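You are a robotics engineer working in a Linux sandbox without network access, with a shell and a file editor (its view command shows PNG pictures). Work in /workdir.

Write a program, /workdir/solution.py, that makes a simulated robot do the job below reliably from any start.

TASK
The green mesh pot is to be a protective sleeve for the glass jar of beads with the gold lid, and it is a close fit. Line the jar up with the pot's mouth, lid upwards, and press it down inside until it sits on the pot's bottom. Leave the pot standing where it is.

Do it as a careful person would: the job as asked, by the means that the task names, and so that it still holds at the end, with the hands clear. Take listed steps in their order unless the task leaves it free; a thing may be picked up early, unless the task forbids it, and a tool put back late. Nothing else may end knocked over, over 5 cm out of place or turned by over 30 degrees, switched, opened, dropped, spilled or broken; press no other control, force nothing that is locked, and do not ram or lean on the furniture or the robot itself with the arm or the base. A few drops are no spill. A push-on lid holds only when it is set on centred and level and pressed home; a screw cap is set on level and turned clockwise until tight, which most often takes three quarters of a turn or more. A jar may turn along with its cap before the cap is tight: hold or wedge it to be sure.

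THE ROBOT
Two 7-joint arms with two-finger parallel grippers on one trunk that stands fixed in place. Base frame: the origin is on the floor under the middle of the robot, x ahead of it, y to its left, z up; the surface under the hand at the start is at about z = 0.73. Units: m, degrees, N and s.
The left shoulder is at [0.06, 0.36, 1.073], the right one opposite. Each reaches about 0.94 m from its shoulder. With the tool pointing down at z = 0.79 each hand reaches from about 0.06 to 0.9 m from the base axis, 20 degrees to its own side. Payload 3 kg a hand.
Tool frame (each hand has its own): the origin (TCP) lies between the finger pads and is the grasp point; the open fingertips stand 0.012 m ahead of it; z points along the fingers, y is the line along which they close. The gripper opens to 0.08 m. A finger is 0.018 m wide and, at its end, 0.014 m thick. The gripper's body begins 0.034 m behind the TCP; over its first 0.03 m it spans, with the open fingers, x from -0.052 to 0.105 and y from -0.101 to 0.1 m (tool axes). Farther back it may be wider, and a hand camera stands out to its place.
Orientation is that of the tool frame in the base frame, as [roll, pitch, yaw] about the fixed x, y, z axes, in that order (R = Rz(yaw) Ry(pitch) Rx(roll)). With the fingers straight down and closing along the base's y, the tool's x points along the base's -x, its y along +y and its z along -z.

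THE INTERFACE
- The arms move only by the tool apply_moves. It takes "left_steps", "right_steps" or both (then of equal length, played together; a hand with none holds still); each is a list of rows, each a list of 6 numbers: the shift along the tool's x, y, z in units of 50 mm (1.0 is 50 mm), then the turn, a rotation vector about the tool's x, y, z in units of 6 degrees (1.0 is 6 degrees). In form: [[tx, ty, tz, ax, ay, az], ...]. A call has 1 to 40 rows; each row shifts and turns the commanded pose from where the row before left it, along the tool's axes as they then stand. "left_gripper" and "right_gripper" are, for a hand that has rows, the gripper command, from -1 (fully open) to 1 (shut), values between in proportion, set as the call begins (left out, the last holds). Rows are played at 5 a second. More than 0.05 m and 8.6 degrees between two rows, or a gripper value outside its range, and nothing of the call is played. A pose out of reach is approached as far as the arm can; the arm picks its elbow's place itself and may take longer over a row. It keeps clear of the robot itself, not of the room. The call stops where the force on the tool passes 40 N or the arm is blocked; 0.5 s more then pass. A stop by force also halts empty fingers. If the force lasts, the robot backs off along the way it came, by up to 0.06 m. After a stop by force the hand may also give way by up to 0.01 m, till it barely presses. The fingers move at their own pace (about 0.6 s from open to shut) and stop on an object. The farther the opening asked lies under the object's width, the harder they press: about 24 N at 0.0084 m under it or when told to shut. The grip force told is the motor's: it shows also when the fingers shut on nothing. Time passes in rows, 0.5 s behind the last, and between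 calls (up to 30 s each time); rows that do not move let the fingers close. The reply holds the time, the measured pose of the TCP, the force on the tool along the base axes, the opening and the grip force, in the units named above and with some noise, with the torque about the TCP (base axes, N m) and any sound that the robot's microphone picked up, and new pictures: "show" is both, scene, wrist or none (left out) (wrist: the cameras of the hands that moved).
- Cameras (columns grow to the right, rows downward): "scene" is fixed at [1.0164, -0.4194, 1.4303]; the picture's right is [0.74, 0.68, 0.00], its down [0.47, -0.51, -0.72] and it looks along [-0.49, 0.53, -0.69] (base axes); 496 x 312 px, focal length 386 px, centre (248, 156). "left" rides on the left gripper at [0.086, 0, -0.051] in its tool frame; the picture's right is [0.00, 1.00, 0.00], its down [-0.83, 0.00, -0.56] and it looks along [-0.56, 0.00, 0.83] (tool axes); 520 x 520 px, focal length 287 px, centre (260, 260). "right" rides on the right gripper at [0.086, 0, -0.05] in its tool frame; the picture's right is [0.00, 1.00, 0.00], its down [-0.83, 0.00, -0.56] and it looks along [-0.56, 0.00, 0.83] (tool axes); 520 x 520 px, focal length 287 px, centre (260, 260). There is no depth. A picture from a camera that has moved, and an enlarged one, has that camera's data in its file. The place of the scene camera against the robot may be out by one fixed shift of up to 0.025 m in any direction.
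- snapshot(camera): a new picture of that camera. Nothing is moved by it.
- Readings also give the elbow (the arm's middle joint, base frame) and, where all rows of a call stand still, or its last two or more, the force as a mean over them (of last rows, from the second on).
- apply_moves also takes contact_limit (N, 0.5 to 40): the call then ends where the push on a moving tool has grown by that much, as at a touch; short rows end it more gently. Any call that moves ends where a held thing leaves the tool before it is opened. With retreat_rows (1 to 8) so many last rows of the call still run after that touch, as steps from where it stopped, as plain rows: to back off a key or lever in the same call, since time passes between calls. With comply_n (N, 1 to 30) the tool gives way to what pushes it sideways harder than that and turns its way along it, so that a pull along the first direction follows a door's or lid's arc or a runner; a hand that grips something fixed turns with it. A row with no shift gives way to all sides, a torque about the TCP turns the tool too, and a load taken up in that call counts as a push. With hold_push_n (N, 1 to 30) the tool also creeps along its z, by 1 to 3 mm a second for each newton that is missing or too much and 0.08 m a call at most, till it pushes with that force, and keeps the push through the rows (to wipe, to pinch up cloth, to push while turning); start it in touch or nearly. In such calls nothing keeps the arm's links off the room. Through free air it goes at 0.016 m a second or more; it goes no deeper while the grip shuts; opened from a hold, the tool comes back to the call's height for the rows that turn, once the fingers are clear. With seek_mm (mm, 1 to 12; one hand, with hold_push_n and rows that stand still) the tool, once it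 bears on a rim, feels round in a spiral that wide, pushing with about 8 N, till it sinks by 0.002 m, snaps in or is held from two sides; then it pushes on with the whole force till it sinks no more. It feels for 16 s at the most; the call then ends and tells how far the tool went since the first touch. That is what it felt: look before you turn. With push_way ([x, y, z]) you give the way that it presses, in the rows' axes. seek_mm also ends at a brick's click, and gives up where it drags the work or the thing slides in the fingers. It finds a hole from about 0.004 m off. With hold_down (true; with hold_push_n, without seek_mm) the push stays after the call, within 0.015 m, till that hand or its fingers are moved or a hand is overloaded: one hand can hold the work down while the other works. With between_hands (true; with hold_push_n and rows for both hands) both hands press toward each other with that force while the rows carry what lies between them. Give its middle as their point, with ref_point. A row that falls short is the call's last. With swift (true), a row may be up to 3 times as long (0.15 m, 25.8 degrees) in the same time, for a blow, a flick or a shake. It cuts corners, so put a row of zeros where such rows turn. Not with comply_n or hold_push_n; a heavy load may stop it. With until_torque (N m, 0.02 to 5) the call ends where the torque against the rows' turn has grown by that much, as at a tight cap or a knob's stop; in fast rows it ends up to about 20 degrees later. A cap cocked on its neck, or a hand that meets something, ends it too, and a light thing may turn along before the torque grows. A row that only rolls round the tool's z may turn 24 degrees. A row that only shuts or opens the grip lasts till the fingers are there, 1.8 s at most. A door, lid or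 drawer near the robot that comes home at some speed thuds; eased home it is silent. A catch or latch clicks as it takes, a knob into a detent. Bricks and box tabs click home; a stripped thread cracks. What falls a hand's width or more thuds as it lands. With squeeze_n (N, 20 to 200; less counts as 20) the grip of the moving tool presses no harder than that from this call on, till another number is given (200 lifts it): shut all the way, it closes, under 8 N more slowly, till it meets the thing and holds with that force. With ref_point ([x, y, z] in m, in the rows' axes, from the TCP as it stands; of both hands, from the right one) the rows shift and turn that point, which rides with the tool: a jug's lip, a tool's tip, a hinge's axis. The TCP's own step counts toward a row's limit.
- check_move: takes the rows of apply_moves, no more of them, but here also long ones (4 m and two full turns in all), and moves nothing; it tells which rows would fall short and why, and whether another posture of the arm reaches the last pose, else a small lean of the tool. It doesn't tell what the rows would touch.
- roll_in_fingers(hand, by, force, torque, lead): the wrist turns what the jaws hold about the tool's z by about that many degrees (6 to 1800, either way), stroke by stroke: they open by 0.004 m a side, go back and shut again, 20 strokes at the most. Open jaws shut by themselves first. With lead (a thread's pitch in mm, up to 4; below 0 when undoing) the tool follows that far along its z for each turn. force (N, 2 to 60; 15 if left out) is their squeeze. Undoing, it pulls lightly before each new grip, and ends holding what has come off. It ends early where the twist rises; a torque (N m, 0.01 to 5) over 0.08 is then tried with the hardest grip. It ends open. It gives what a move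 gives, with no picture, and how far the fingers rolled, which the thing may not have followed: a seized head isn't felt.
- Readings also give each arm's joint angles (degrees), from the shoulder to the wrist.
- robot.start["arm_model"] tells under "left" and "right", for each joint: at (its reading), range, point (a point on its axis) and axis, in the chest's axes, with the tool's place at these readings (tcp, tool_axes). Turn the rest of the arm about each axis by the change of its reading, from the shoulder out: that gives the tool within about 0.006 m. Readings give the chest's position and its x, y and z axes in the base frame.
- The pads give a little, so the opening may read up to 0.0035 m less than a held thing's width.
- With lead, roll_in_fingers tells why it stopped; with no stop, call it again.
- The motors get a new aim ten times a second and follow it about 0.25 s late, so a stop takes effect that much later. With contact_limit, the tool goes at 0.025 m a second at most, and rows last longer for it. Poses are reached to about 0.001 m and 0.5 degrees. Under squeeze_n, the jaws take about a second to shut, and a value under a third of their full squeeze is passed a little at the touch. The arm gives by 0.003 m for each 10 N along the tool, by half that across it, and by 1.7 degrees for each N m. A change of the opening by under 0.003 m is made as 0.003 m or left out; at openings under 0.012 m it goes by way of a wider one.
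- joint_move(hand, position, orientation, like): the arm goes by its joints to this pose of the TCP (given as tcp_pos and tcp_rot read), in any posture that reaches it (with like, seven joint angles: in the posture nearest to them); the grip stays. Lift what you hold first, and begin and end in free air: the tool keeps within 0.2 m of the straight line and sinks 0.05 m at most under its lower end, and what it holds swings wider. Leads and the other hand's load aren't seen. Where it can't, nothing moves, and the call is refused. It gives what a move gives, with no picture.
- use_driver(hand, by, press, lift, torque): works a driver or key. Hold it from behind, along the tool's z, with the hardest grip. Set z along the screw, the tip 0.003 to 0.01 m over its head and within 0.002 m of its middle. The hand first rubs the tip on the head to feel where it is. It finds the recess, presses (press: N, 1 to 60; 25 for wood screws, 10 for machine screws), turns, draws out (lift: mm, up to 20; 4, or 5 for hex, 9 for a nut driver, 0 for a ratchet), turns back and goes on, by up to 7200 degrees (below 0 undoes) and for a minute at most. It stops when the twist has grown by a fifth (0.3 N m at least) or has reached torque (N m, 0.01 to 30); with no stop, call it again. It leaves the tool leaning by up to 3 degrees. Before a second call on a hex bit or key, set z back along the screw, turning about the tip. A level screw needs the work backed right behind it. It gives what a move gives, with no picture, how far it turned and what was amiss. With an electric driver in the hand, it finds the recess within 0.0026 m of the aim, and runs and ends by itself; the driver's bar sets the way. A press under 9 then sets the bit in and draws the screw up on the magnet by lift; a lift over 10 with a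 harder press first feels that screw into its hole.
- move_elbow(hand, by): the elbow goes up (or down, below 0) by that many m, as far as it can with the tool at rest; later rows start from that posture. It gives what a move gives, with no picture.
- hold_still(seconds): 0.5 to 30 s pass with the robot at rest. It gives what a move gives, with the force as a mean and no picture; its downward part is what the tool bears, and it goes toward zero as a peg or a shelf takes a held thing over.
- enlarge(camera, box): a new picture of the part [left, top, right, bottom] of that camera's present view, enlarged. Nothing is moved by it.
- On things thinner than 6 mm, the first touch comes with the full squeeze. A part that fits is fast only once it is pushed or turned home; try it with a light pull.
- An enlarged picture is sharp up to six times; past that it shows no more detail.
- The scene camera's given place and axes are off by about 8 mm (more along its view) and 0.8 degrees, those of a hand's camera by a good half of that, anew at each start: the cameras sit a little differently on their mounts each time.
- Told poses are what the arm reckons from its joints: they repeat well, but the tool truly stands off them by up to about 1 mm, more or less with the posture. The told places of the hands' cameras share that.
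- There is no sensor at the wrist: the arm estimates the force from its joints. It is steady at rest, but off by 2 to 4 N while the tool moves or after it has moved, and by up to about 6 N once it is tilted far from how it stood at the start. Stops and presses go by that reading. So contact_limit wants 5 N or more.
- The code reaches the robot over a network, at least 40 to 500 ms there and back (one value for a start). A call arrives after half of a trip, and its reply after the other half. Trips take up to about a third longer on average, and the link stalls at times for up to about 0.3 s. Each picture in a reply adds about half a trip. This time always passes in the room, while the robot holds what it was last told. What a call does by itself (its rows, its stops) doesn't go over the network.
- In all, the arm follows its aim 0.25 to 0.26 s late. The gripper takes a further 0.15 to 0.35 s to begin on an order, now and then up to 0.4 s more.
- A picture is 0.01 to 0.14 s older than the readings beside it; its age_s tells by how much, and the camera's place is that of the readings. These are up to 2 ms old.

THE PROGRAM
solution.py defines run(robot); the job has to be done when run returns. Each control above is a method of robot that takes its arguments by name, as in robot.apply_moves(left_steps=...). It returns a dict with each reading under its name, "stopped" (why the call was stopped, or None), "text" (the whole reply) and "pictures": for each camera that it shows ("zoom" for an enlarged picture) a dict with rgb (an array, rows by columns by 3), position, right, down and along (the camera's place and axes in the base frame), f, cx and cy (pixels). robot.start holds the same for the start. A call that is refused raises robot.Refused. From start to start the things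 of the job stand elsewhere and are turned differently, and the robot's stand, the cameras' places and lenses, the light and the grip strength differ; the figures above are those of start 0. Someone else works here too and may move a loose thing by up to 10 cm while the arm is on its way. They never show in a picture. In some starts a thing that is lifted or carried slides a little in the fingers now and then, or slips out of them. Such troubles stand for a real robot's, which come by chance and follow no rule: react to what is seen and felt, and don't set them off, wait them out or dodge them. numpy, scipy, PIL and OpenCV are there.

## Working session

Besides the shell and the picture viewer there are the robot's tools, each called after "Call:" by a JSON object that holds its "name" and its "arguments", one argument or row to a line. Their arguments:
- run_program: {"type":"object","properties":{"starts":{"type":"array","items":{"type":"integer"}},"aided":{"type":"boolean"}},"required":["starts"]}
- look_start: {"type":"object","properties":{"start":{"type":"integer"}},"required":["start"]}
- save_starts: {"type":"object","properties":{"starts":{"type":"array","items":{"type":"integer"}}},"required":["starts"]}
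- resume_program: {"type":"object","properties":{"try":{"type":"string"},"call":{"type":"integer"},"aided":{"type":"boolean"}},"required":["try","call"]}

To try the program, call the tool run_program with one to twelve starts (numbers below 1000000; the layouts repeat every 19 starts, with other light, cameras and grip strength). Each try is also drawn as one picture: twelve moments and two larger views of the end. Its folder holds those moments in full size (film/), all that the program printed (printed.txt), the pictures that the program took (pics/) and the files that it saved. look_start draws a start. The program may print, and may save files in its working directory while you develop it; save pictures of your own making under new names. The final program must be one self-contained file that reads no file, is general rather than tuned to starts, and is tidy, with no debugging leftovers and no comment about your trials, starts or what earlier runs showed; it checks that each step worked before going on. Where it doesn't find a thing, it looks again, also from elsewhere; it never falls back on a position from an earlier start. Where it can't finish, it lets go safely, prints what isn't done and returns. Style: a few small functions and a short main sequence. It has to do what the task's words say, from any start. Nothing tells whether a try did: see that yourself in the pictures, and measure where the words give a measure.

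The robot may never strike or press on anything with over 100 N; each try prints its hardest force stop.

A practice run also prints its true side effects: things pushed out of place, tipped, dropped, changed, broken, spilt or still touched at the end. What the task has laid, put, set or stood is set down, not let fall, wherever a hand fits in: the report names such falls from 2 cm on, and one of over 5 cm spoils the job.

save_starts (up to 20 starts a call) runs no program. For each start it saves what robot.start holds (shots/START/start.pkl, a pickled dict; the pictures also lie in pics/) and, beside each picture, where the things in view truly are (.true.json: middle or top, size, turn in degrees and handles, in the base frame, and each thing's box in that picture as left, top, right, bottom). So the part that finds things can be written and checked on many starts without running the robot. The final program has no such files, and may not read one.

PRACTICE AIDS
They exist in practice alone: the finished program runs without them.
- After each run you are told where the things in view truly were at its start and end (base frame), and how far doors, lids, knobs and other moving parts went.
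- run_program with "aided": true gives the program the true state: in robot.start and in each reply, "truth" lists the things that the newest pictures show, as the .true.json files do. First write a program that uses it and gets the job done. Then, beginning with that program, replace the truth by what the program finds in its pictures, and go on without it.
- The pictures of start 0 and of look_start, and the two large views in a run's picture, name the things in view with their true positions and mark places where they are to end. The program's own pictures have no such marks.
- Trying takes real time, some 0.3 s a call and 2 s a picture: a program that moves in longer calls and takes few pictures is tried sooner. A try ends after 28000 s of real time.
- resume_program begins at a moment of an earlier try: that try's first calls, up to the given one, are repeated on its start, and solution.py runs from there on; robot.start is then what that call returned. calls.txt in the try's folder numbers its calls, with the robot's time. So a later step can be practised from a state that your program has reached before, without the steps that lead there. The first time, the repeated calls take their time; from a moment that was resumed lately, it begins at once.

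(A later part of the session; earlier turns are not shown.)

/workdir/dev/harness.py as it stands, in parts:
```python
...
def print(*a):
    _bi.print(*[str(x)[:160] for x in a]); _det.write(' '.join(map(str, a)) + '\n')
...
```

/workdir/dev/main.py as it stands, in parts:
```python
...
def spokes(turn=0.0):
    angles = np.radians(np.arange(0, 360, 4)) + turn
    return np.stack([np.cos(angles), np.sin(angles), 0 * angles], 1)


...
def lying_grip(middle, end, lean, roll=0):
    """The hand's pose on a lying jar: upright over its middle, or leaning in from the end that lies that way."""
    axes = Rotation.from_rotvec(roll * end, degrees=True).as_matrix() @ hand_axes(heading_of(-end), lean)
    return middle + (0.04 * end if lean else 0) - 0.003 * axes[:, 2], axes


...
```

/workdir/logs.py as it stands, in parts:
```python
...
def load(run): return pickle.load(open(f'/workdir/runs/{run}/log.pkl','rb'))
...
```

View /workdir/runs/025_start312/film.png

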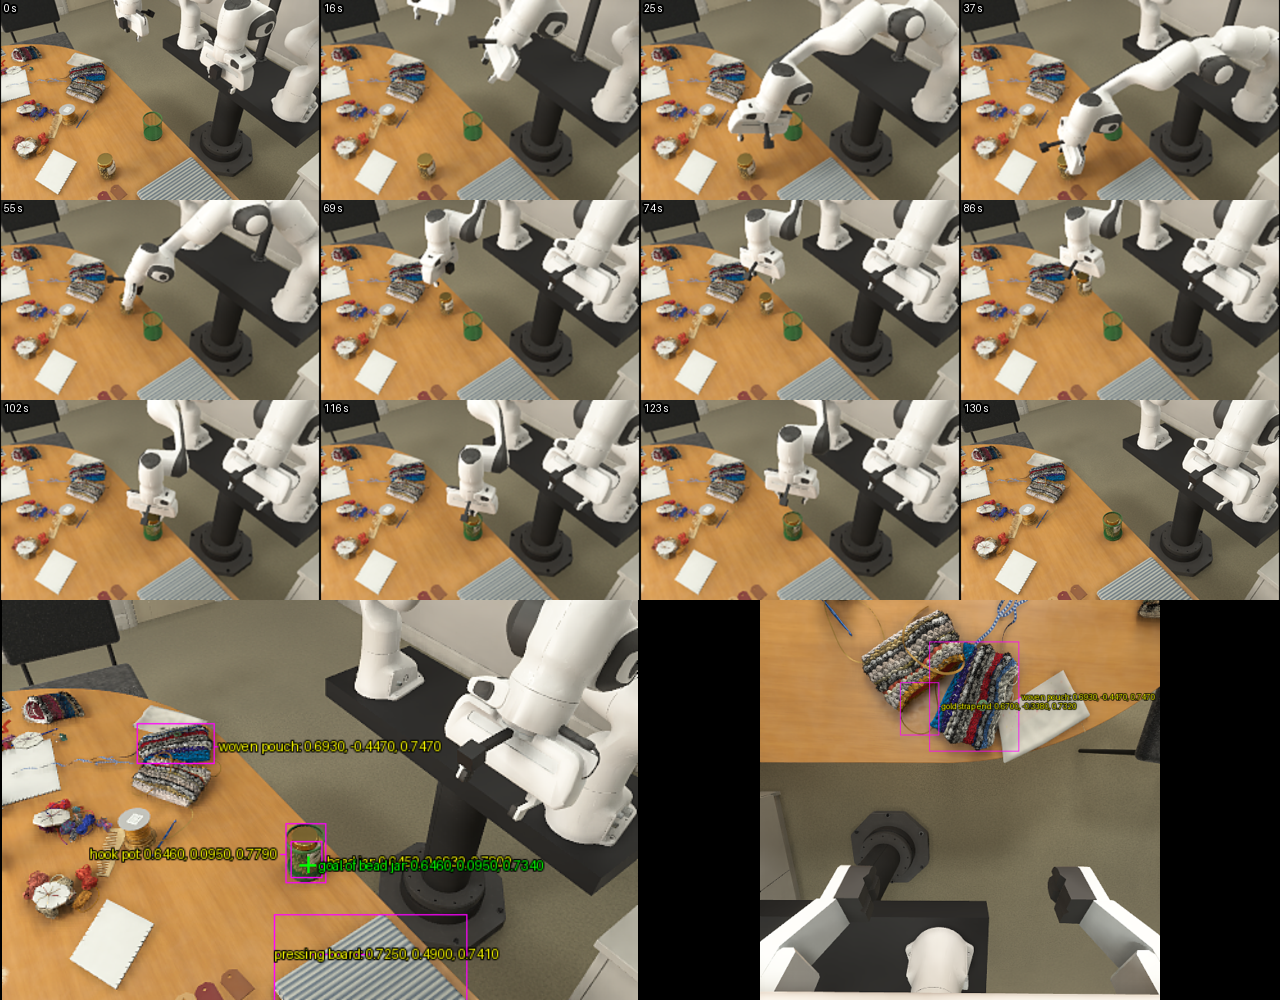

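Call:
{"name": "run_program", "arguments": {
  "starts": [314,315,316,317,318,319,320,321,322,326,331,337]
}}

```text
start 314: the program ran to its end; ended at 77 s after 42 calls; force stops 0; side effects: none; picture: runs/026_start314/film.png
truly, at the start (base frame, m): bead jar middle [0.565, 0.023, 0.776], turned -15.0 degrees; hook pot middle [0.718, 0.035, 0.779], turned 76.0 degrees; lid middle [0.565, 0.023, 0.819], turned -15.0 degrees; gold strap end middle [0.62, -0.338, 0.732]; woven pouch middle [0.715, -0.326, 0.748]; woven pouch middle [0.643, -0.447, 0.747]; gold strap middle [0.734, -0.352, 0.76]; pressing board middle [0.675, 0.49, 0.741], turned -90.0 degrees
truly, at the end (base frame, m): bead jar middle [0.718, 0.033, 0.78], turned -7.0 degrees; hook pot middle [0.719, 0.035, 0.779], turned 76.0 degrees; woven pouch middle [0.643, -0.447, 0.747]; gold strap end middle [0.62, -0.338, 0.732]; pressing board middle [0.675, 0.49, 0.741], turned -90.0 degrees; gold strap middle [0.734, -0.352, 0.76]; woven pouch middle [0.715, -0.326, 0.748]
Done: the jar sits on the pot's bottom, lid upwards.

start 315: the program ran to its end; ended at 78 s after 42 calls; force stops 0; side effects: none; picture: runs/026_start315/film.png
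truly, at the start (base frame, m): bead jar middle [0.773, -0.073, 0.776], turned -42.0 degrees; hook pot middle [0.527, -0.028, 0.779], turned -23.0 degrees; woven pouch middle [0.665, -0.326, 0.748]; gold strap middle [0.684, -0.352, 0.76]; gold strap end middle [0.57, -0.338, 0.732]; lid middle [0.773, -0.073, 0.819], turned -42.0 degrees; gold ribbon middle [0.727, -0.208, 0.731]; ribbon spool middle [0.806, -0.193, 0.765], turned 32.0 degrees; woven pouch middle [0.593, -0.447, 0.747]; crochet hook middle [0.76, -0.167, 0.732], turned -90.0 degrees; rainbow yarn hank middle [0.857, -0.284, 0.737], turned -90.0 degrees; weaving comb middle [0.876, -0.198, 0.732], turned -90.0 degrees; royal blue yarn hank middle [0.893, -0.308, 0.738], turned -90.0 degrees; yarn strand middle [0.884, -0.338, 0.736]; tiny orange yarn hank middle [0.881, -0.376, 0.733]; long silver tinsel hank middle [0.901, -0.339, 0.735], turned -90.0 degrees
truly, at the end (base frame, m): bead jar middle [0.526, -0.028, 0.78], turned -29.0 degrees; hook pot middle [0.527, -0.027, 0.779], turned -22.0 degrees; woven pouch middle [0.593, -0.447, 0.747]; gold strap middle [0.684, -0.352, 0.76]; pressing board middle [0.625, 0.49, 0.741], turned -90.0 degrees; gold strap end middle [0.57, -0.338, 0.732]; woven pouch middle [0.665, -0.326, 0.748]; dotted lining middle [0.565, -0.578, 0.733], its own corners [[0.467, -0.512, 0.733], [0.568, -0.69, 0.734], [0.653, -0.621, 0.736], [0.573, -0.489, 0.746]], 100% lying open
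Done: the jar sits on the pot's bottom, lid upwards.

start 316: the program ran to its end; ended at 75 s after 42 calls; force stops 0; side effects: none; picture: runs/026_start316/film.png
truly, at the start (base frame, m): bead jar middle [0.722, -0.107, 0.776], turned 165.0 degrees; hook pot middle [0.589, -0.043, 0.779], turned 51.0 degrees; gold strap end middle [0.57, -0.388, 0.732]; woven pouch middle [0.665, -0.376, 0.748]; gold strap middle [0.684, -0.402, 0.76]; woven pouch middle [0.593, -0.497, 0.747]; gold ribbon middle [0.727, -0.258, 0.731]; lid middle [0.722, -0.107, 0.819], turned 165.0 degrees; crochet hook middle [0.76, -0.216, 0.732], turned -90.0 degrees; ribbon spool middle [0.806, -0.243, 0.765], turned 32.0 degrees; pressing board middle [0.625, 0.44, 0.741], turned -90.0 degrees; dotted lining middle [0.565, -0.628, 0.733], its own corners [[0.467, -0.562, 0.733], [0.568, -0.74, 0.734], [0.653, -0.671, 0.736], [0.573, -0.539, 0.746]], 100% lying open; leather tag middle [0.805, 0.194, 0.731], turned -82.0 degrees; flowered ribbon end middle [0.751, -0.567, 0.734]; rainbow yarn hank middle [0.857, -0.333, 0.737], turned -90.0 degrees; leather tag middle [0.857, 0.19, 0.731], turned -91.0 degrees
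truly, at the end (base frame, m): bead jar middle [0.588, -0.044, 0.78], turned 175.0 degrees; hook pot middle [0.59, -0.043, 0.779], turned 51.0 degrees; woven pouch middle [0.593, -0.497, 0.747]; gold strap middle [0.684, -0.402, 0.76]; pressing board middle [0.625, 0.44, 0.741], turned -90.0 degrees; gold strap end middle [0.57, -0.388, 0.732]; woven pouch middle [0.665, -0.376, 0.748]
Done: the jar sits on the pot's bottom, lid upwards.

start 317: the program ran to its end; ended at 232 s after 126 calls; force stops 0; side effects: none; picture: runs/026_start317/film.png
truly, at the start (base frame, m): bead jar middle [0.822, -0.004, 0.776], turned -130.0 degrees; hook pot middle [0.563, -0.183, 0.779], turned -103.0 degrees; gold strap end middle [0.62, -0.338, 0.732]; woven pouch middle [0.643, -0.447, 0.747]; lid middle [0.822, -0.004, 0.819], turned -130.0 degrees; woven pouch middle [0.715, -0.326, 0.748]; gold strap middle [0.734, -0.352, 0.76]; dotted lining middle [0.615, -0.578, 0.733], its own corners [[0.517, -0.512, 0.733], [0.618, -0.69, 0.734], [0.703, -0.621, 0.736], [0.623, -0.489, 0.746]], 100% lying open; leather tag middle [0.855, 0.244, 0.731], turned -82.0 degrees; gold ribbon middle [0.777, -0.208, 0.731]
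truly, at the end (base frame, m): bead jar middle [0.56, -0.185, 0.78], turned 63.0 degrees; hook pot middle [0.563, -0.184, 0.779], turned -103.0 degrees; lid middle [0.56, -0.185, 0.823], turned 63.0 degrees; woven pouch middle [0.643, -0.447, 0.747]; pressing board middle [0.675, 0.49, 0.741], turned -90.0 degrees; gold strap end middle [0.62, -0.338, 0.732]; gold strap middle [0.734, -0.352, 0.76]; woven pouch middle [0.715, -0.326, 0.748]
Setback: stopped in row 6 (right hand): the held thing left the tool; the commanded pose is now the measured one.
Setback: the jar had fallen over.
Setback: stopped in row 4 (left hand): the held thing left the tool; the commanded pose is now the measured one.
Done: the jar sits on the pot's bottom, lid upwards.

start 318: the program ran to its end; ended at 157 s after 92 calls; force stops 0; side effects: none; picture: runs/026_start318/film.png
truly, at the start (base frame, m): bead jar middle [0.805, 0.145, 0.776], turned -130.0 degrees; hook pot middle [0.843, -0.101, 0.779], turned -135.0 degrees; lid middle [0.805, 0.145, 0.819], turned -130.0 degrees; gold strap end middle [0.67, -0.388, 0.732]; woven pouch middle [0.765, -0.376, 0.748]; gold ribbon middle [0.827, -0.258, 0.731]; gold strap middle [0.784, -0.402, 0.76]; crochet hook middle [0.86, -0.217, 0.732], turned -90.0 degrees; pressing board middle [0.725, 0.44, 0.741], turned -90.0 degrees; ribbon spool middle [0.906, -0.243, 0.765], turned 32.0 degrees; woven pouch middle [0.693, -0.497, 0.747]; leather tag middle [0.905, 0.194, 0.731], turned -82.0 degrees
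truly, at the end (base frame, m): bead jar middle [0.841, -0.101, 0.78], turned -154.0 degrees; hook pot middle [0.843, -0.101, 0.779], turned -136.0 degrees; woven pouch middle [0.693, -0.497, 0.747]; gold strap end middle [0.67, -0.388, 0.732]; pressing board middle [0.725, 0.44, 0.741], turned -90.0 degrees
truly, parts that move: eyelet press ram slides from 0 (shut) to 22 (open) mm: -0 at the start, -0 to -0 on the way, -0 at the end; eyelet press lever turns from 0 (shut) to 40 (open) degrees: -0 at the start, -0 to -0 on the way, -0 at the end
Setback: stopped in row 5 (left hand): the held thing left the tool; the commanded pose is now the measured one.
Done: the jar sits on the pot's bottom, lid upwards.

start 319: the program ran to its end; ended at 80 s after 45 calls; force stops 0; side effects: none; picture: runs/026_start319/film.png
truly, at the start (base frame, m): bead jar middle [0.789, 0.144, 0.776], turned 147.0 degrees; hook pot middle [0.665, 0.151, 0.779], turned -133.0 degrees; pressing board middle [0.675, 0.49, 0.741], turned -90.0 degrees; lid middle [0.789, 0.144, 0.819], turned 147.0 degrees; gold strap end middle [0.62, -0.338, 0.732]; woven pouch middle [0.715, -0.326, 0.748]; gold ribbon middle [0.777, -0.208, 0.731]; gold strap middle [0.734, -0.352, 0.76]; crochet hook middle [0.81, -0.167, 0.732], turned -90.0 degrees; ribbon spool middle [0.856, -0.193, 0.765], turned 32.0 degrees; leather tag middle [0.855, 0.244, 0.731], turned -82.0 degrees; woven pouch middle [0.643, -0.447, 0.747]
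truly, at the end (base frame, m): bead jar middle [0.666, 0.151, 0.78], turned 144.0 degrees; hook pot middle [0.665, 0.151, 0.779], turned -133.0 degrees; woven pouch middle [0.643, -0.447, 0.747]; gold strap end middle [0.62, -0.338, 0.732]; pressing board middle [0.675, 0.49, 0.741], turned -90.0 degrees; gold strap middle [0.734, -0.352, 0.76]; lid middle [0.666, 0.151, 0.823], turned 144.0 degrees; woven pouch middle [0.715, -0.326, 0.748]
truly, parts that move: eyelet press ram slides from 0 (shut) to 22 (open) mm: -0 at the start, -0 to -0 on the way, -0 at the end
Done: the jar sits on the pot's bottom, lid upwards.

start 320: the program ran to its end; ended at 84 s after 45 calls; force stops 0; side effects: none; picture: runs/026_start320/film.png
truly, at the start (base frame, m): bead jar middle [0.703, -0.042, 0.776], turned -178.0 degrees; hook pot middle [0.629, -0.195, 0.779], turned 140.0 degrees; lid middle [0.703, -0.042, 0.819], turned -178.0 degrees; pressing board middle [0.725, 0.44, 0.741], turned -90.0 degrees; gold strap end middle [0.67, -0.388, 0.732]; leather tag middle [0.905, 0.194, 0.731], turned -82.0 degrees
truly, at the end (base frame, m): bead jar middle [0.63, -0.199, 0.78], turned 172.0 degrees; hook pot middle [0.63, -0.195, 0.779], turned 140.0 degrees; lid middle [0.63, -0.199, 0.823], turned 172.0 degrees; woven pouch middle [0.693, -0.497, 0.747]; gold strap end middle [0.67, -0.388, 0.732]; pressing board middle [0.725, 0.44, 0.741], turned -90.0 degrees
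Done: the jar sits on the pot's bottom, lid upwards.

start 321: the program ran to its end; ended at 92 s after 42 calls; force stops 0; side effects: none; picture: runs/026_start321/film.png
truly, at the start (base frame, m): bead jar middle [0.836, 0.091, 0.776], turned -58.0 degrees; hook pot middle [0.669, -0.096, 0.779], turned 18.0 degrees; gold strap end middle [0.67, -0.388, 0.732]; woven pouch middle [0.765, -0.376, 0.748]; gold strap middle [0.784, -0.402, 0.76]; pressing board middle [0.725, 0.44, 0.741], turned -90.0 degrees; woven pouch middle [0.693, -0.497, 0.747]; lid middle [0.836, 0.091, 0.819], turned -58.0 degrees; gold ribbon middle [0.827, -0.258, 0.731]; crochet hook middle [0.86, -0.217, 0.732], turned -90.0 degrees; ribbon spool middle [0.906, -0.243, 0.765], turned 32.0 degrees
truly, at the end (base frame, m): bead jar middle [0.67, -0.095, 0.78], turned -76.0 degrees; hook pot middle [0.669, -0.096, 0.779], turned 18.0 degrees; woven pouch middle [0.693, -0.497, 0.747]; gold strap end middle [0.67, -0.388, 0.732]; pressing board middle [0.725, 0.44, 0.741], turned -90.0 degrees
Done: the jar sits on the pot's bottom, lid upwards.

start 322: the program ran to its end; ended at 87 s after 42 calls; force stops 0; side effects: none; picture: runs/026_start322/film.png
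truly, at the start (base frame, m): bead jar middle [0.712, -0.004, 0.776], turned -128.0 degrees; hook pot middle [0.674, -0.135, 0.779], turned 154.0 degrees; gold strap end middle [0.67, -0.388, 0.732]; lid middle [0.712, -0.004, 0.819], turned -128.0 degrees; woven pouch middle [0.693, -0.497, 0.747]; woven pouch middle [0.765, -0.376, 0.748]; gold strap middle [0.784, -0.402, 0.76]; gold ribbon middle [0.827, -0.258, 0.731]; dotted lining middle [0.665, -0.628, 0.733], its own corners [[0.567, -0.562, 0.733], [0.667, -0.74, 0.734], [0.753, -0.671, 0.736], [0.673, -0.539, 0.746]], 100% lying open; pressing board middle [0.725, 0.44, 0.741], turned -90.0 degrees
truly, at the end (base frame, m): bead jar middle [0.673, -0.135, 0.78], turned -137.0 degrees; hook pot middle [0.674, -0.135, 0.779], turned 154.0 degrees; woven pouch middle [0.693, -0.497, 0.747]; gold strap end middle [0.67, -0.388, 0.732]; pressing board middle [0.725, 0.44, 0.741], turned -90.0 degrees; lid middle [0.673, -0.135, 0.823], turned -137.0 degrees
Done: the jar sits on the pot's bottom, lid upwards.

start 326: the program ran to its end; ended at 124 s after 65 calls; force stops 0; side effects: none; picture: runs/026_start326/film.png
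truly, at the start (base frame, m): bead jar middle [0.901, 0.029, 0.776], turned -17.0 degrees; hook pot middle [0.686, -0.092, 0.779], turned 31.0 degrees; gold strap end middle [0.67, -0.388, 0.732]; woven pouch middle [0.765, -0.376, 0.748]; woven pouch middle [0.693, -0.497, 0.747]; gold strap middle [0.784, -0.402, 0.76]; gold ribbon middle [0.827, -0.258, 0.731]; pressing board middle [0.725, 0.44, 0.741], turned -90.0 degrees
truly, at the end (base frame, m): bead jar middle [0.685, -0.092, 0.78], turned -33.0 degrees; hook pot middle [0.687, -0.092, 0.779], turned 31.0 degrees; woven pouch middle [0.693, -0.497, 0.747]; gold strap end middle [0.67, -0.388, 0.732]
Done: the jar sits on the pot's bottom, lid upwards.

start 331: the program ran to its end; ended at 996 s after 638 calls; force stops 0; side effects: bead jar was not pressed home; picture: runs/026_start331/film.png
truly, at the start (base frame, m): bead jar middle [0.897, 0.155, 0.776], turned -112.0 degrees; hook pot middle [0.646, 0.095, 0.779], turned 18.0 degrees; gold strap end middle [0.67, -0.338, 0.732]; pressing board middle [0.725, 0.49, 0.741], turned -90.0 degrees; woven pouch middle [0.765, -0.326, 0.748]; gold ribbon middle [0.827, -0.208, 0.731]; gold strap middle [0.784, -0.352, 0.76]
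truly, at the end (base frame, m): bead jar middle [0.913, 0.036, 0.762], turned 131.0 degrees; hook pot middle [0.646, 0.095, 0.779], turned 18.0 degrees; woven pouch middle [0.693, -0.447, 0.747]; gold strap end middle [0.67, -0.338, 0.732]; pressing board middle [0.725, 0.49, 0.741], turned -90.0 degrees
truly, parts that move: eyelet press ram slides from 0 (shut) to 22 (open) mm: -0 at the start, -0 to -0 on the way, -0 at the end
Setback: stopped in row 10 (left hand): the held thing left the tool; the commanded pose is now the measured one.
Setback: stopped in row 4 (left hand): the held thing left the tool; the commanded pose is now the measured one.
Setback: the jar is not to be seen.
Setback: stopped in row 6 (left hand): the held thing left the tool; the commanded pose is now the measured one.
Setback: the hand has no room to take the lying jar.
Setback: the jar is not to be seen.
Setback: the hand has no room to take the lying jar.
Setback: the hand has no room to take the lying jar.
Setback: the jar is not to be seen.
Setback: the hand has no room to take the lying jar.
Setback: the hand has no room to take the lying jar.
Setback: the jar is not to be seen.
Setback: the hand has no room to take the lying jar.
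Setback: the hand has no room to take the lying jar.
Setback: the jar is not to be seen.
Setback: the hand has no room to take the lying jar.
Setback: the hand has no room to take the lying jar.
Setback: the jar is not to be seen.
Setback: the hand has no room to take the lying jar.
Setback: the hand has no room to take the lying jar.
Setback: the jar is not to be seen.
Setback: the hand has no room to take the lying jar.
Setback: the hand has no room to take the lying jar.
Setback: the jar is not to be seen.
Not done: the jar is not seated in the pot.

start 337: the program ran to its end; ended at 129 s after 65 calls; force stops 0; side effects: none; picture: runs/026_start337/film.png
truly, at the start (base frame, m): bead jar middle [0.805, 0.145, 0.776], turned -130.0 degrees; hook pot middle [0.843, -0.101, 0.779], turned -135.0 degrees; lid middle [0.805, 0.145, 0.819], turned -130.0 degrees; pressing board middle [0.725, 0.44, 0.741], turned -90.0 degrees; gold strap end middle [0.67, -0.388, 0.732]
truly, at the end (base frame, m): bead jar middle [0.843, -0.105, 0.78], turned -156.0 degrees; hook pot middle [0.843, -0.101, 0.779], turned -135.0 degrees; woven pouch middle [0.693, -0.497, 0.747]; gold strap end middle [0.67, -0.388, 0.732]; pressing board middle [0.725, 0.44, 0.741], turned -90.0 degrees
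truly, parts that move: eyelet press ram slides from 0 (shut) to 22 (open) mm: -0 at the start, -0 to -0 on the way, -0 at the end; eyelet press lever turns from 0 (shut) to 40 (open) degrees: -0 at the start, -0 to -0 on the way, -0 at the end
Done: the jar sits on the pot's bottom, lid upwards.
```

View /workdir/runs/026_start331/film.png

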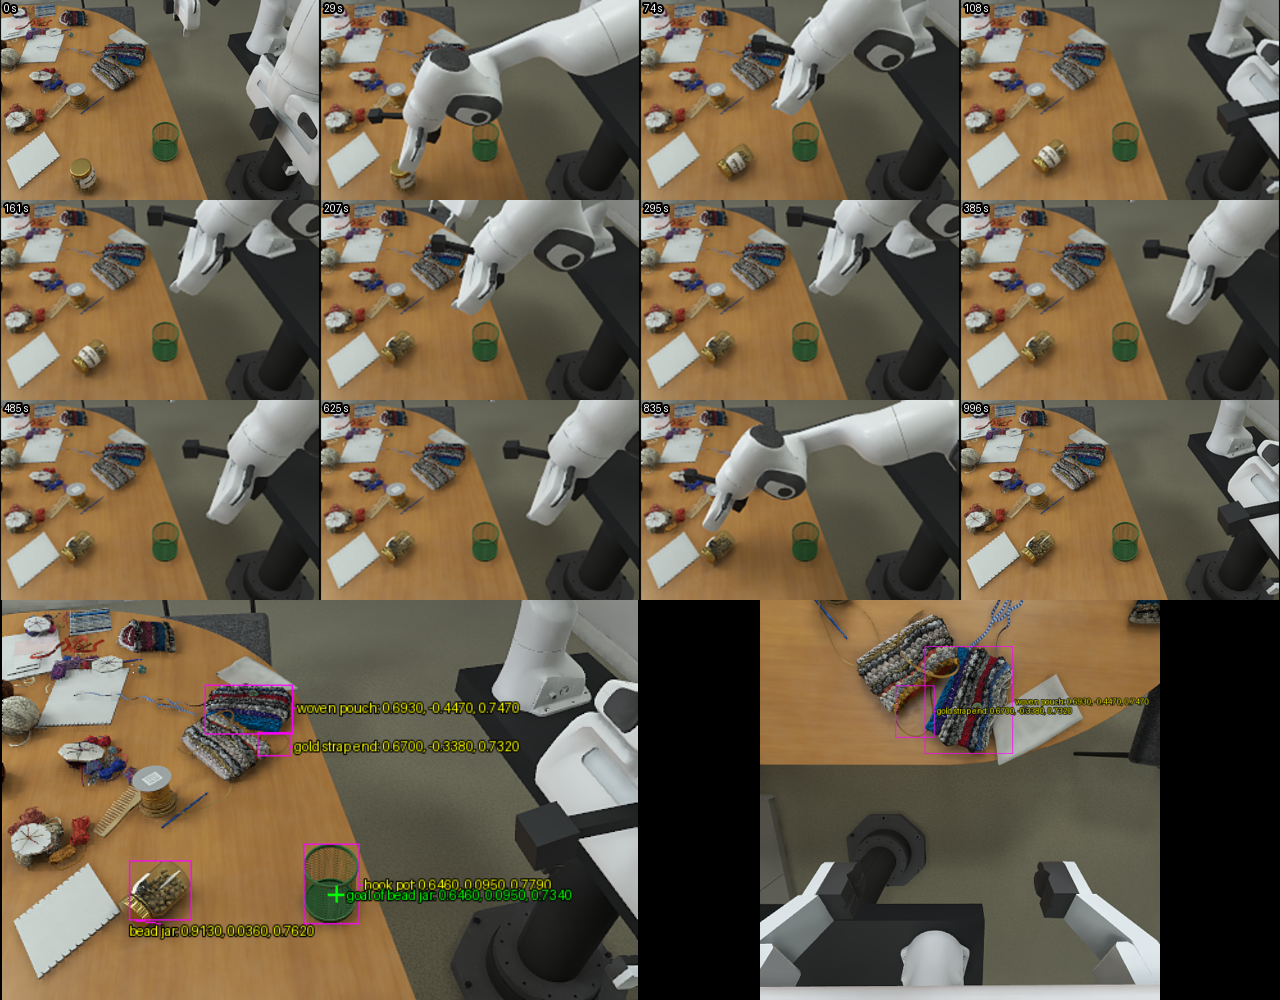

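```bash
cd /workdir; head -150 runs/026_start331/calls.txt | cut -c1-150; ls runs/026_start331/pics | head -40
```

```text
1 7.0 s apply_moves
2 7.8 s apply_moves
3 7.8 s snapshot
4 15.2 s apply_moves
5 16.0 s apply_moves
6 16.1 s snapshot
7 19.8 s apply_moves
8 23.6 s apply_moves
9 24.4 s apply_moves
10 24.5 s snapshot
11 28.5 s apply_moves
12 29.3 s apply_moves
13 29.4 s snapshot
14 30.9 s apply_moves
15 31.7 s apply_moves
16 31.8 s snapshot
17 34.8 s apply_moves
18 35.6 s apply_moves
19 35.7 s snapshot
20 37.7 s apply_moves
21 39.6 s apply_moves
22 42.3 s apply_moves
23 43.1 s apply_moves
24 44.7 s apply_moves
25 47.9 s apply_moves
26 48.6 s apply_moves
27 49.5 s apply_moves
28 50.3 s apply_moves
29 52.5 s apply_moves
30 53.2 s apply_moves
31 53.3 s snapshot
32 55.6 s apply_moves
33 56.4 s apply_moves
34 56.5 s snapshot
35 74.1 s apply_moves
36 76.3 s apply_moves
37 77.1 s apply_moves
38 77.2 s snapshot
39 85.3 s apply_moves
40 85.4 s check_move
41 85.5 s check_move
42 85.6 s check_move
43 85.7 s check_move
44 85.8 s check_move
45 85.8 s check_move
46 85.9 s check_move
47 86.0 s check_move
48 86.1 s check_move
49 86.2 s check_move
50 86.3 s check_move
51 86.4 s check_move
52 86.5 s check_move
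53 86.6 s check_move
54 86.7 s check_move
55 86.8 s check_move
56 86.9 s check_move
57 86.9 s check_move
58 87.0 s check_move
59 87.1 s check_move
60 87.2 s check_move
61 87.3 s check_move
62 89.9 s apply_moves
63 95.9 s apply_moves
64 98.8 s apply_moves
65 100.5 s apply_moves
66 101.8 s apply_moves
67 103.6 s apply_moves
68 105.0 s apply_moves
69 108.2 s apply_moves
70 109.0 s apply_moves
71 109.7 s apply_moves
72 110.5 s apply_moves
73 112.3 s apply_moves
74 113.1 s apply_moves
75 113.2 s snapshot
76 115.1 s apply_moves
77 115.9 s apply_moves
78 116.0 s snapshot
79 131.7 s apply_moves
80 132.4 s apply_moves
81 134.2 s apply_moves
82 135.0 s apply_moves
83 135.8 s apply_moves
84 137.8 s apply_moves
85 139.8 s apply_moves
86 140.5 s apply_moves
87 140.6 s snapshot
88 142.8 s apply_moves
89 143.5 s apply_moves
90 143.6 s snapshot
91 160.5 s apply_moves
92 163.2 s apply_moves
93 164.0 s apply_moves
94 164.1 s snapshot
95 171.9 s apply_moves
96 172.0 s check_move
97 172.1 s check_move
98 172.2 s check_move
99 172.3 s check_move
100 172.4 s check_move
101 172.5 s check_move
102 172.6 s check_move
103 172.7 s check_move
104 172.7 s check_move
105 172.8 s check_move
106 172.9 s check_move
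107 173.0 s check_move
108 173.1 s check_move
109 173.2 s check_move
110 173.3 s check_move
111 173.4 s check_move
112 173.5 s check_move
113 173.6 s check_move
114 173.8 s check_move
115 176.4 s apply_moves
116 182.4 s apply_moves
117 185.2 s apply_moves
118 187.1 s apply_moves
119 189.0 s apply_moves
120 190.3 s apply_moves
121 191.9 s apply_moves
122 195.3 s apply_moves
123 196.1 s apply_moves
124 196.9 s apply_moves
125 197.7 s apply_moves
126 200.6 s apply_moves
127 202.2 s apply_moves
128 202.3 s snapshot
129 205.3 s apply_moves
130 206.8 s apply_moves
131 206.9 s snapshot
132 224.6 s apply_moves
133 227.2 s apply_moves
134 228.0 s apply_moves
135 228.1 s snapshot
136 235.9 s apply_moves
137 236.0 s check_move
138 236.1 s check_move
139 236.1 s check_move
140 236.2 s check_move
141 236.3 s check_move
142 236.4 s check_move
143 236.5 s check_move
144 236.6 s check_move
145 236.7 s check_move
146 236.8 s check_move
147 236.9 s check_move
148 236.9 s check_move
149 237.1 s check_move
150 237.1 s check_move
000_left.json
000_left.png
000_right.json
000_right.png
000_scene.json
000_scene.png
004_left.json
004_left.png
008_right.json
008_right.png
013_left.json
013_left.png
017_left.json
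017_left.png
020_left.json
020_left.png
024_left.json
024_left.png
039_left.json
039_left.png
042_right.json
042_right.png
047_left.json
047_left.png
088_left.json
088_left.png
092_right.json
092_right.png
103_left.json
103_left.png
106_right.json
106_right.png
111_left.json
111_left.png
148_left.json
148_left.png
152_right.json
152_right.png
157_left.json
157_left.png
```

```bash
cd /workdir; cat > ev17.py <<'E'
import sys; sys.path.insert(0,'dev')
import numpy as np, main as m
def wrist_dist(sh, p, ax):
    z=ax[:,2]; q=p-0.207*z; d=q-sh; perp=d-(d@z)*z
    return np.linalg.norm(d-0.088*perp/np.linalg.norm(perp))
SH=[np.array([0.06,0.36,1.073]),np.array([0.06,-0.36,1.073])]
def ok(sh,pl,axis,grips):
    return any(wrist_dist(sh,*m.lying_grip(pl,e*axis,l,r))<0.717 for e,l,r in grips)
G=m.RIGHTING_GRIPS+m.MOVING_GRIPS
for y in (-0.05,0.03,0.1,0.16,0.22):
    row=[]
    for x in (0.8,0.82,0.84,0.86,0.88,0.9,0.92,0.94):
        pl=np.array([x,y,0.762]); near=SH[0] if y>0 else SH[1]
        a=[ok(near,pl,ax,G) for ax in m.spokes()[:45]]
        b=[any(ok(s,pl,ax,G) for s in SH) for ax in m.spokes()[:45]]
        row.append('%.2f:%3d/%3d'%(x,100*np.mean(a),100*np.mean(b)))
    print(y,' '.join(row))
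E
python ev17.py; grep -l "left the tool" runs/*/printed.txt | wc -l; ls runs | wc -l; grep -c "left the tool" runs/*/printed.txt | grep -v ":0"
```

```text
-0.05 0.80:100/100 0.82:100/100 0.84:100/100 0.86:100/100 0.88: 84/ 88 0.90: 60/ 60 0.92: 37/ 37 0.94:  0/  0
0.03 0.80:100/100 0.82:100/100 0.84:100/100 0.86:100/100 0.88: 71/ 82 0.90: 48/ 62 0.92: 28/ 28 0.94:  0/  0
0.1 0.80:100/100 0.82:100/100 0.84:100/100 0.86:100/100 0.88:100/100 0.90: 75/ 75 0.92: 55/ 55 0.94: 33/ 33
0.16 0.80:100/100 0.82:100/100 0.84:100/100 0.86:100/100 0.88:100/100 0.90:100/100 0.92: 73/ 73 0.94: 46/ 46
0.22 0.80:100/100 0.82:100/100 0.84:100/100 0.86:100/100 0.88:100/100 0.90:100/100 0.92:100/100 0.94: 64/ 64
17
125
runs/011_start41/printed.txt:1
runs/013_start106/printed.txt:6
runs/013_start114/printed.txt:1
runs/015_start60/printed.txt:1
runs/017_start60/printed.txt:1
runs/019_start202/printed.txt:3
runs/019_start204/printed.txt:1
runs/021_start61/printed.txt:3
runs/022_start65/printed.txt:1
runs/023_start66/printed.txt:1
runs/023_start68/printed.txt:2
runs/023_start72/printed.txt:1
runs/024_start66/printed.txt:1
runs/024_start68/printed.txt:1
runs/026_start317/printed.txt:2
runs/026_start318/printed.txt:1
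runs/026_start331/printed.txt:3
```

```bash
cd /workdir; cat > ev18.py <<'E'
import sys,json; sys.path.insert(0,'dev')
import numpy as np, main as m
from PIL import Image
from ev17 import wrist_dist, SH
import glob
fs=sorted(glob.glob('runs/026_start331/pics/*.png'))
for f in fs[3:24]:
    d=json.load(open(f[:-4]+'.json'))
    if 'left' not in f: continue
    print(f[-12:], list(d.keys())[:12] if f==fs[3] else '', np.round(d['position'],3))
pl=np.array([0.913,0.036,0.762])
for hd in (30,40,50):
    ax=np.array([np.cos(np.radians(hd)),np.sin(np.radians(hd)),0])
    for sh in SH:
        print(hd, sh[1], sorted((round(wrist_dist(sh,*m.lying_grip(pl,e*ax,l,r)),3),e,l,r) for e,l,r in m.MOVING_GRIPS+[(-1,l,r) for l in (30,40,50,60) for r in (0,-20,20)])[:3])
E
python ev18.py | tail -22
```

```text
0.16 0.80:100/100 0.82:100/100 0.84:100/100 0.86:100/100 0.88:100/100 0.90:100/100 0.92: 73/ 73 0.94: 46/ 46
0.22 0.80:100/100 0.82:100/100 0.84:100/100 0.86:100/100 0.88:100/100 0.90:100/100 0.92:100/100 0.94: 64/ 64
004_left.png ['position', 'right', 'down', 'along', 'f', 'cx', 'cy', 'age_s'] [0.695 0.18  1.238]
013_left.png  [0.852 0.254 0.972]
017_left.png  [0.911 0.148 1.01 ]
020_left.png  [0.926 0.145 0.954]
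024_left.png  [0.953 0.143 0.91 ]
039_left.png  [0.76  0.146 1.171]
047_left.png  [0.872 0.116 0.962]
088_left.png  [0.634 0.204 1.179]
103_left.png  [0.695 0.179 1.237]
111_left.png  [0.885 0.084 0.964]
148_left.png  [0.76  0.147 1.172]
157_left.png  [0.921 0.037 0.962]
184_left.png  [0.634 0.204 1.177]
198_left.png  [0.696 0.178 1.235]
30 0.36 [(np.float64(0.722), -1, 40, 20), (np.float64(0.722), -1, 50, 20), (np.float64(0.725), -1, 30, 20)]
30 -0.36 [(np.float64(0.725), -1, 50, 0), (np.float64(0.725), -1, 50, 20), (np.float64(0.726), -1, 45, 0)]
40 0.36 [(np.float64(0.737), -1, 30, 20), (np.float64(0.737), -1, 40, 20), (np.float64(0.74), -1, 50, 20)]
40 -0.36 [(np.float64(0.727), -1, 40, 20), (np.float64(0.727), -1, 50, 0), (np.float64(0.727), -1, 50, 20)]
50 0.36 [(np.float64(0.752), -1, 20, 20), (np.float64(0.752), -1, 30, 20), (np.float64(0.755), -1, 0, 30)]
50 -0.36 [(np.float64(0.729), -1, 50, 20), (np.float64(0.729), -1, 60, 0), (np.float64(0.73), -1, 40, 20)]
```

View /workdir/runs/026_start317/film.png

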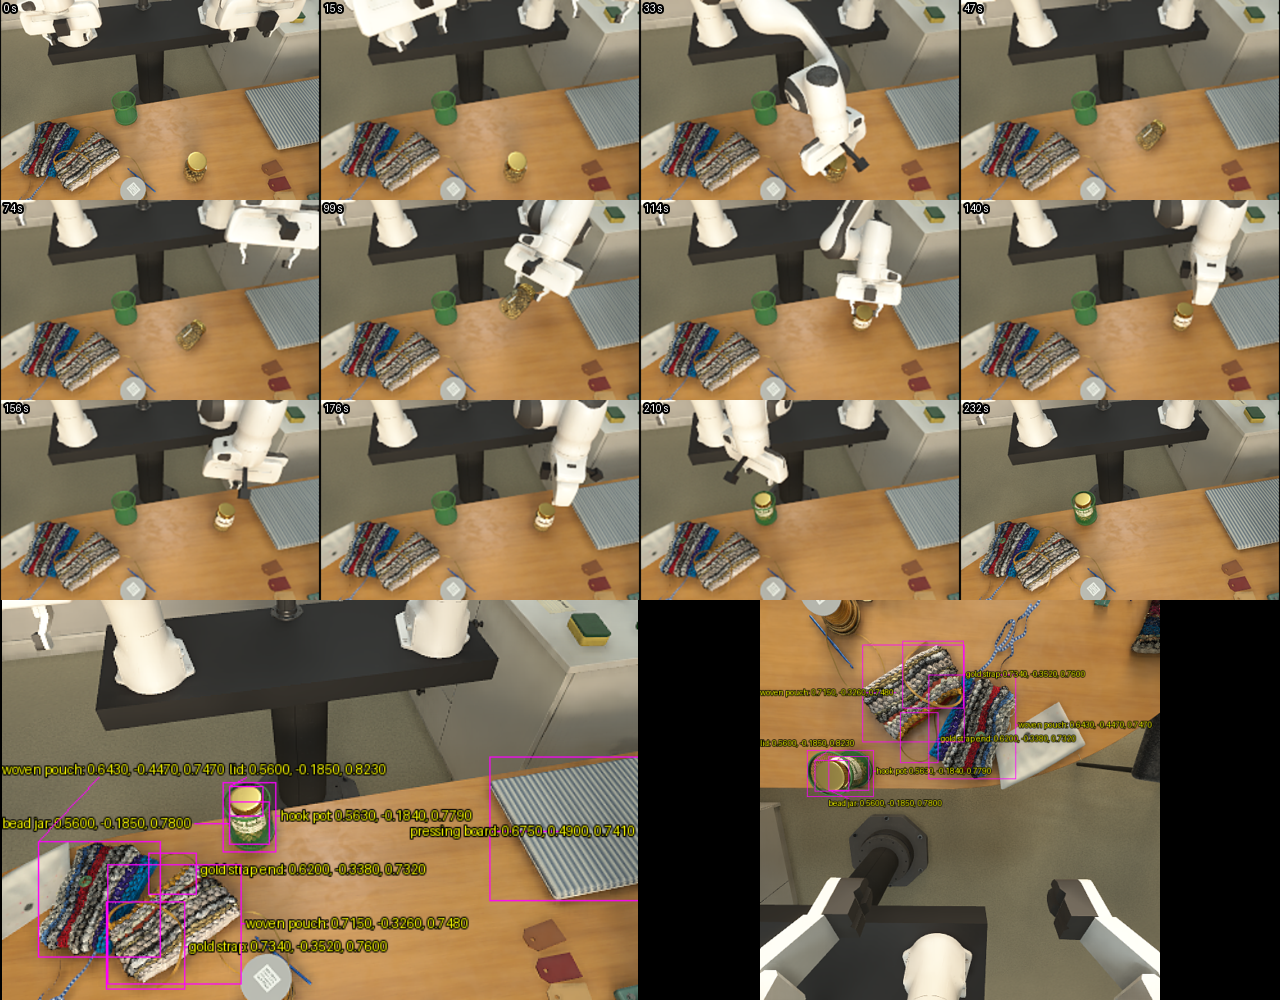

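```bash
cd /workdir; md5sum solution.py dev/main.py; wc -l solution.py; grep -n "^import\|^from\|print(\|#" solution.py; python - <<'E'
import ast,re
s=open('solution.py').read(); t=ast.parse(s)
names=[n.name for n in ast.walk(t) if isinstance(n,(ast.FunctionDef,ast.ClassDef))]+[x.id for n in t.body if isinstance(n,ast.Assign) for x in ast.walk(n.targets[0]) if isinstance(x,ast.Name)]
print('unused:',[n for n in names if len(re.findall(r'\b'+n+r'\b',s))<2])
E
```

```text
becf3b0ad9f56121d3094c65bf165885  solution.py
becf3b0ad9f56121d3094c65bf165885  dev/main.py
636 solution.py
2:from collections import namedtuple
4:import cv2
5:import numpy as np
6:from scipy.ndimage import distance_transform_edt, map_coordinates
7:from scipy.optimize import least_squares
8:from scipy.spatial.transform import Rotation
25:# Poses of the left hand as position, heading and lean; the right hand's are their mirror images.
30:# Grips on a lying jar as its end (1 lid, -1 foot), lean along it and roll round it: to stand it up, and to move it.
40:# centre: where the outline's size puts the thing; place: where the line of sight meets the thing's known height.
42:# place: the jar's middle; axis: the way from its foot to its lid.
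72:# ---------------------------------------------------------------- seeing
260:# ---------------------------------------------------------------- moving
355:                print(f"The {self.hand} arm keeps its posture: {refusal}")
384:# ---------------------------------------------------------------- the steps
604:            print(f"While putting the jar back: {setback}.")
630:            print("Done: the jar sits on the pot's bottom, lid upwards.")
633:            print(f"Setback: {setback}.")
636:    print("Not done: the jar is not seated in the pot.")
unused: ['run']
```

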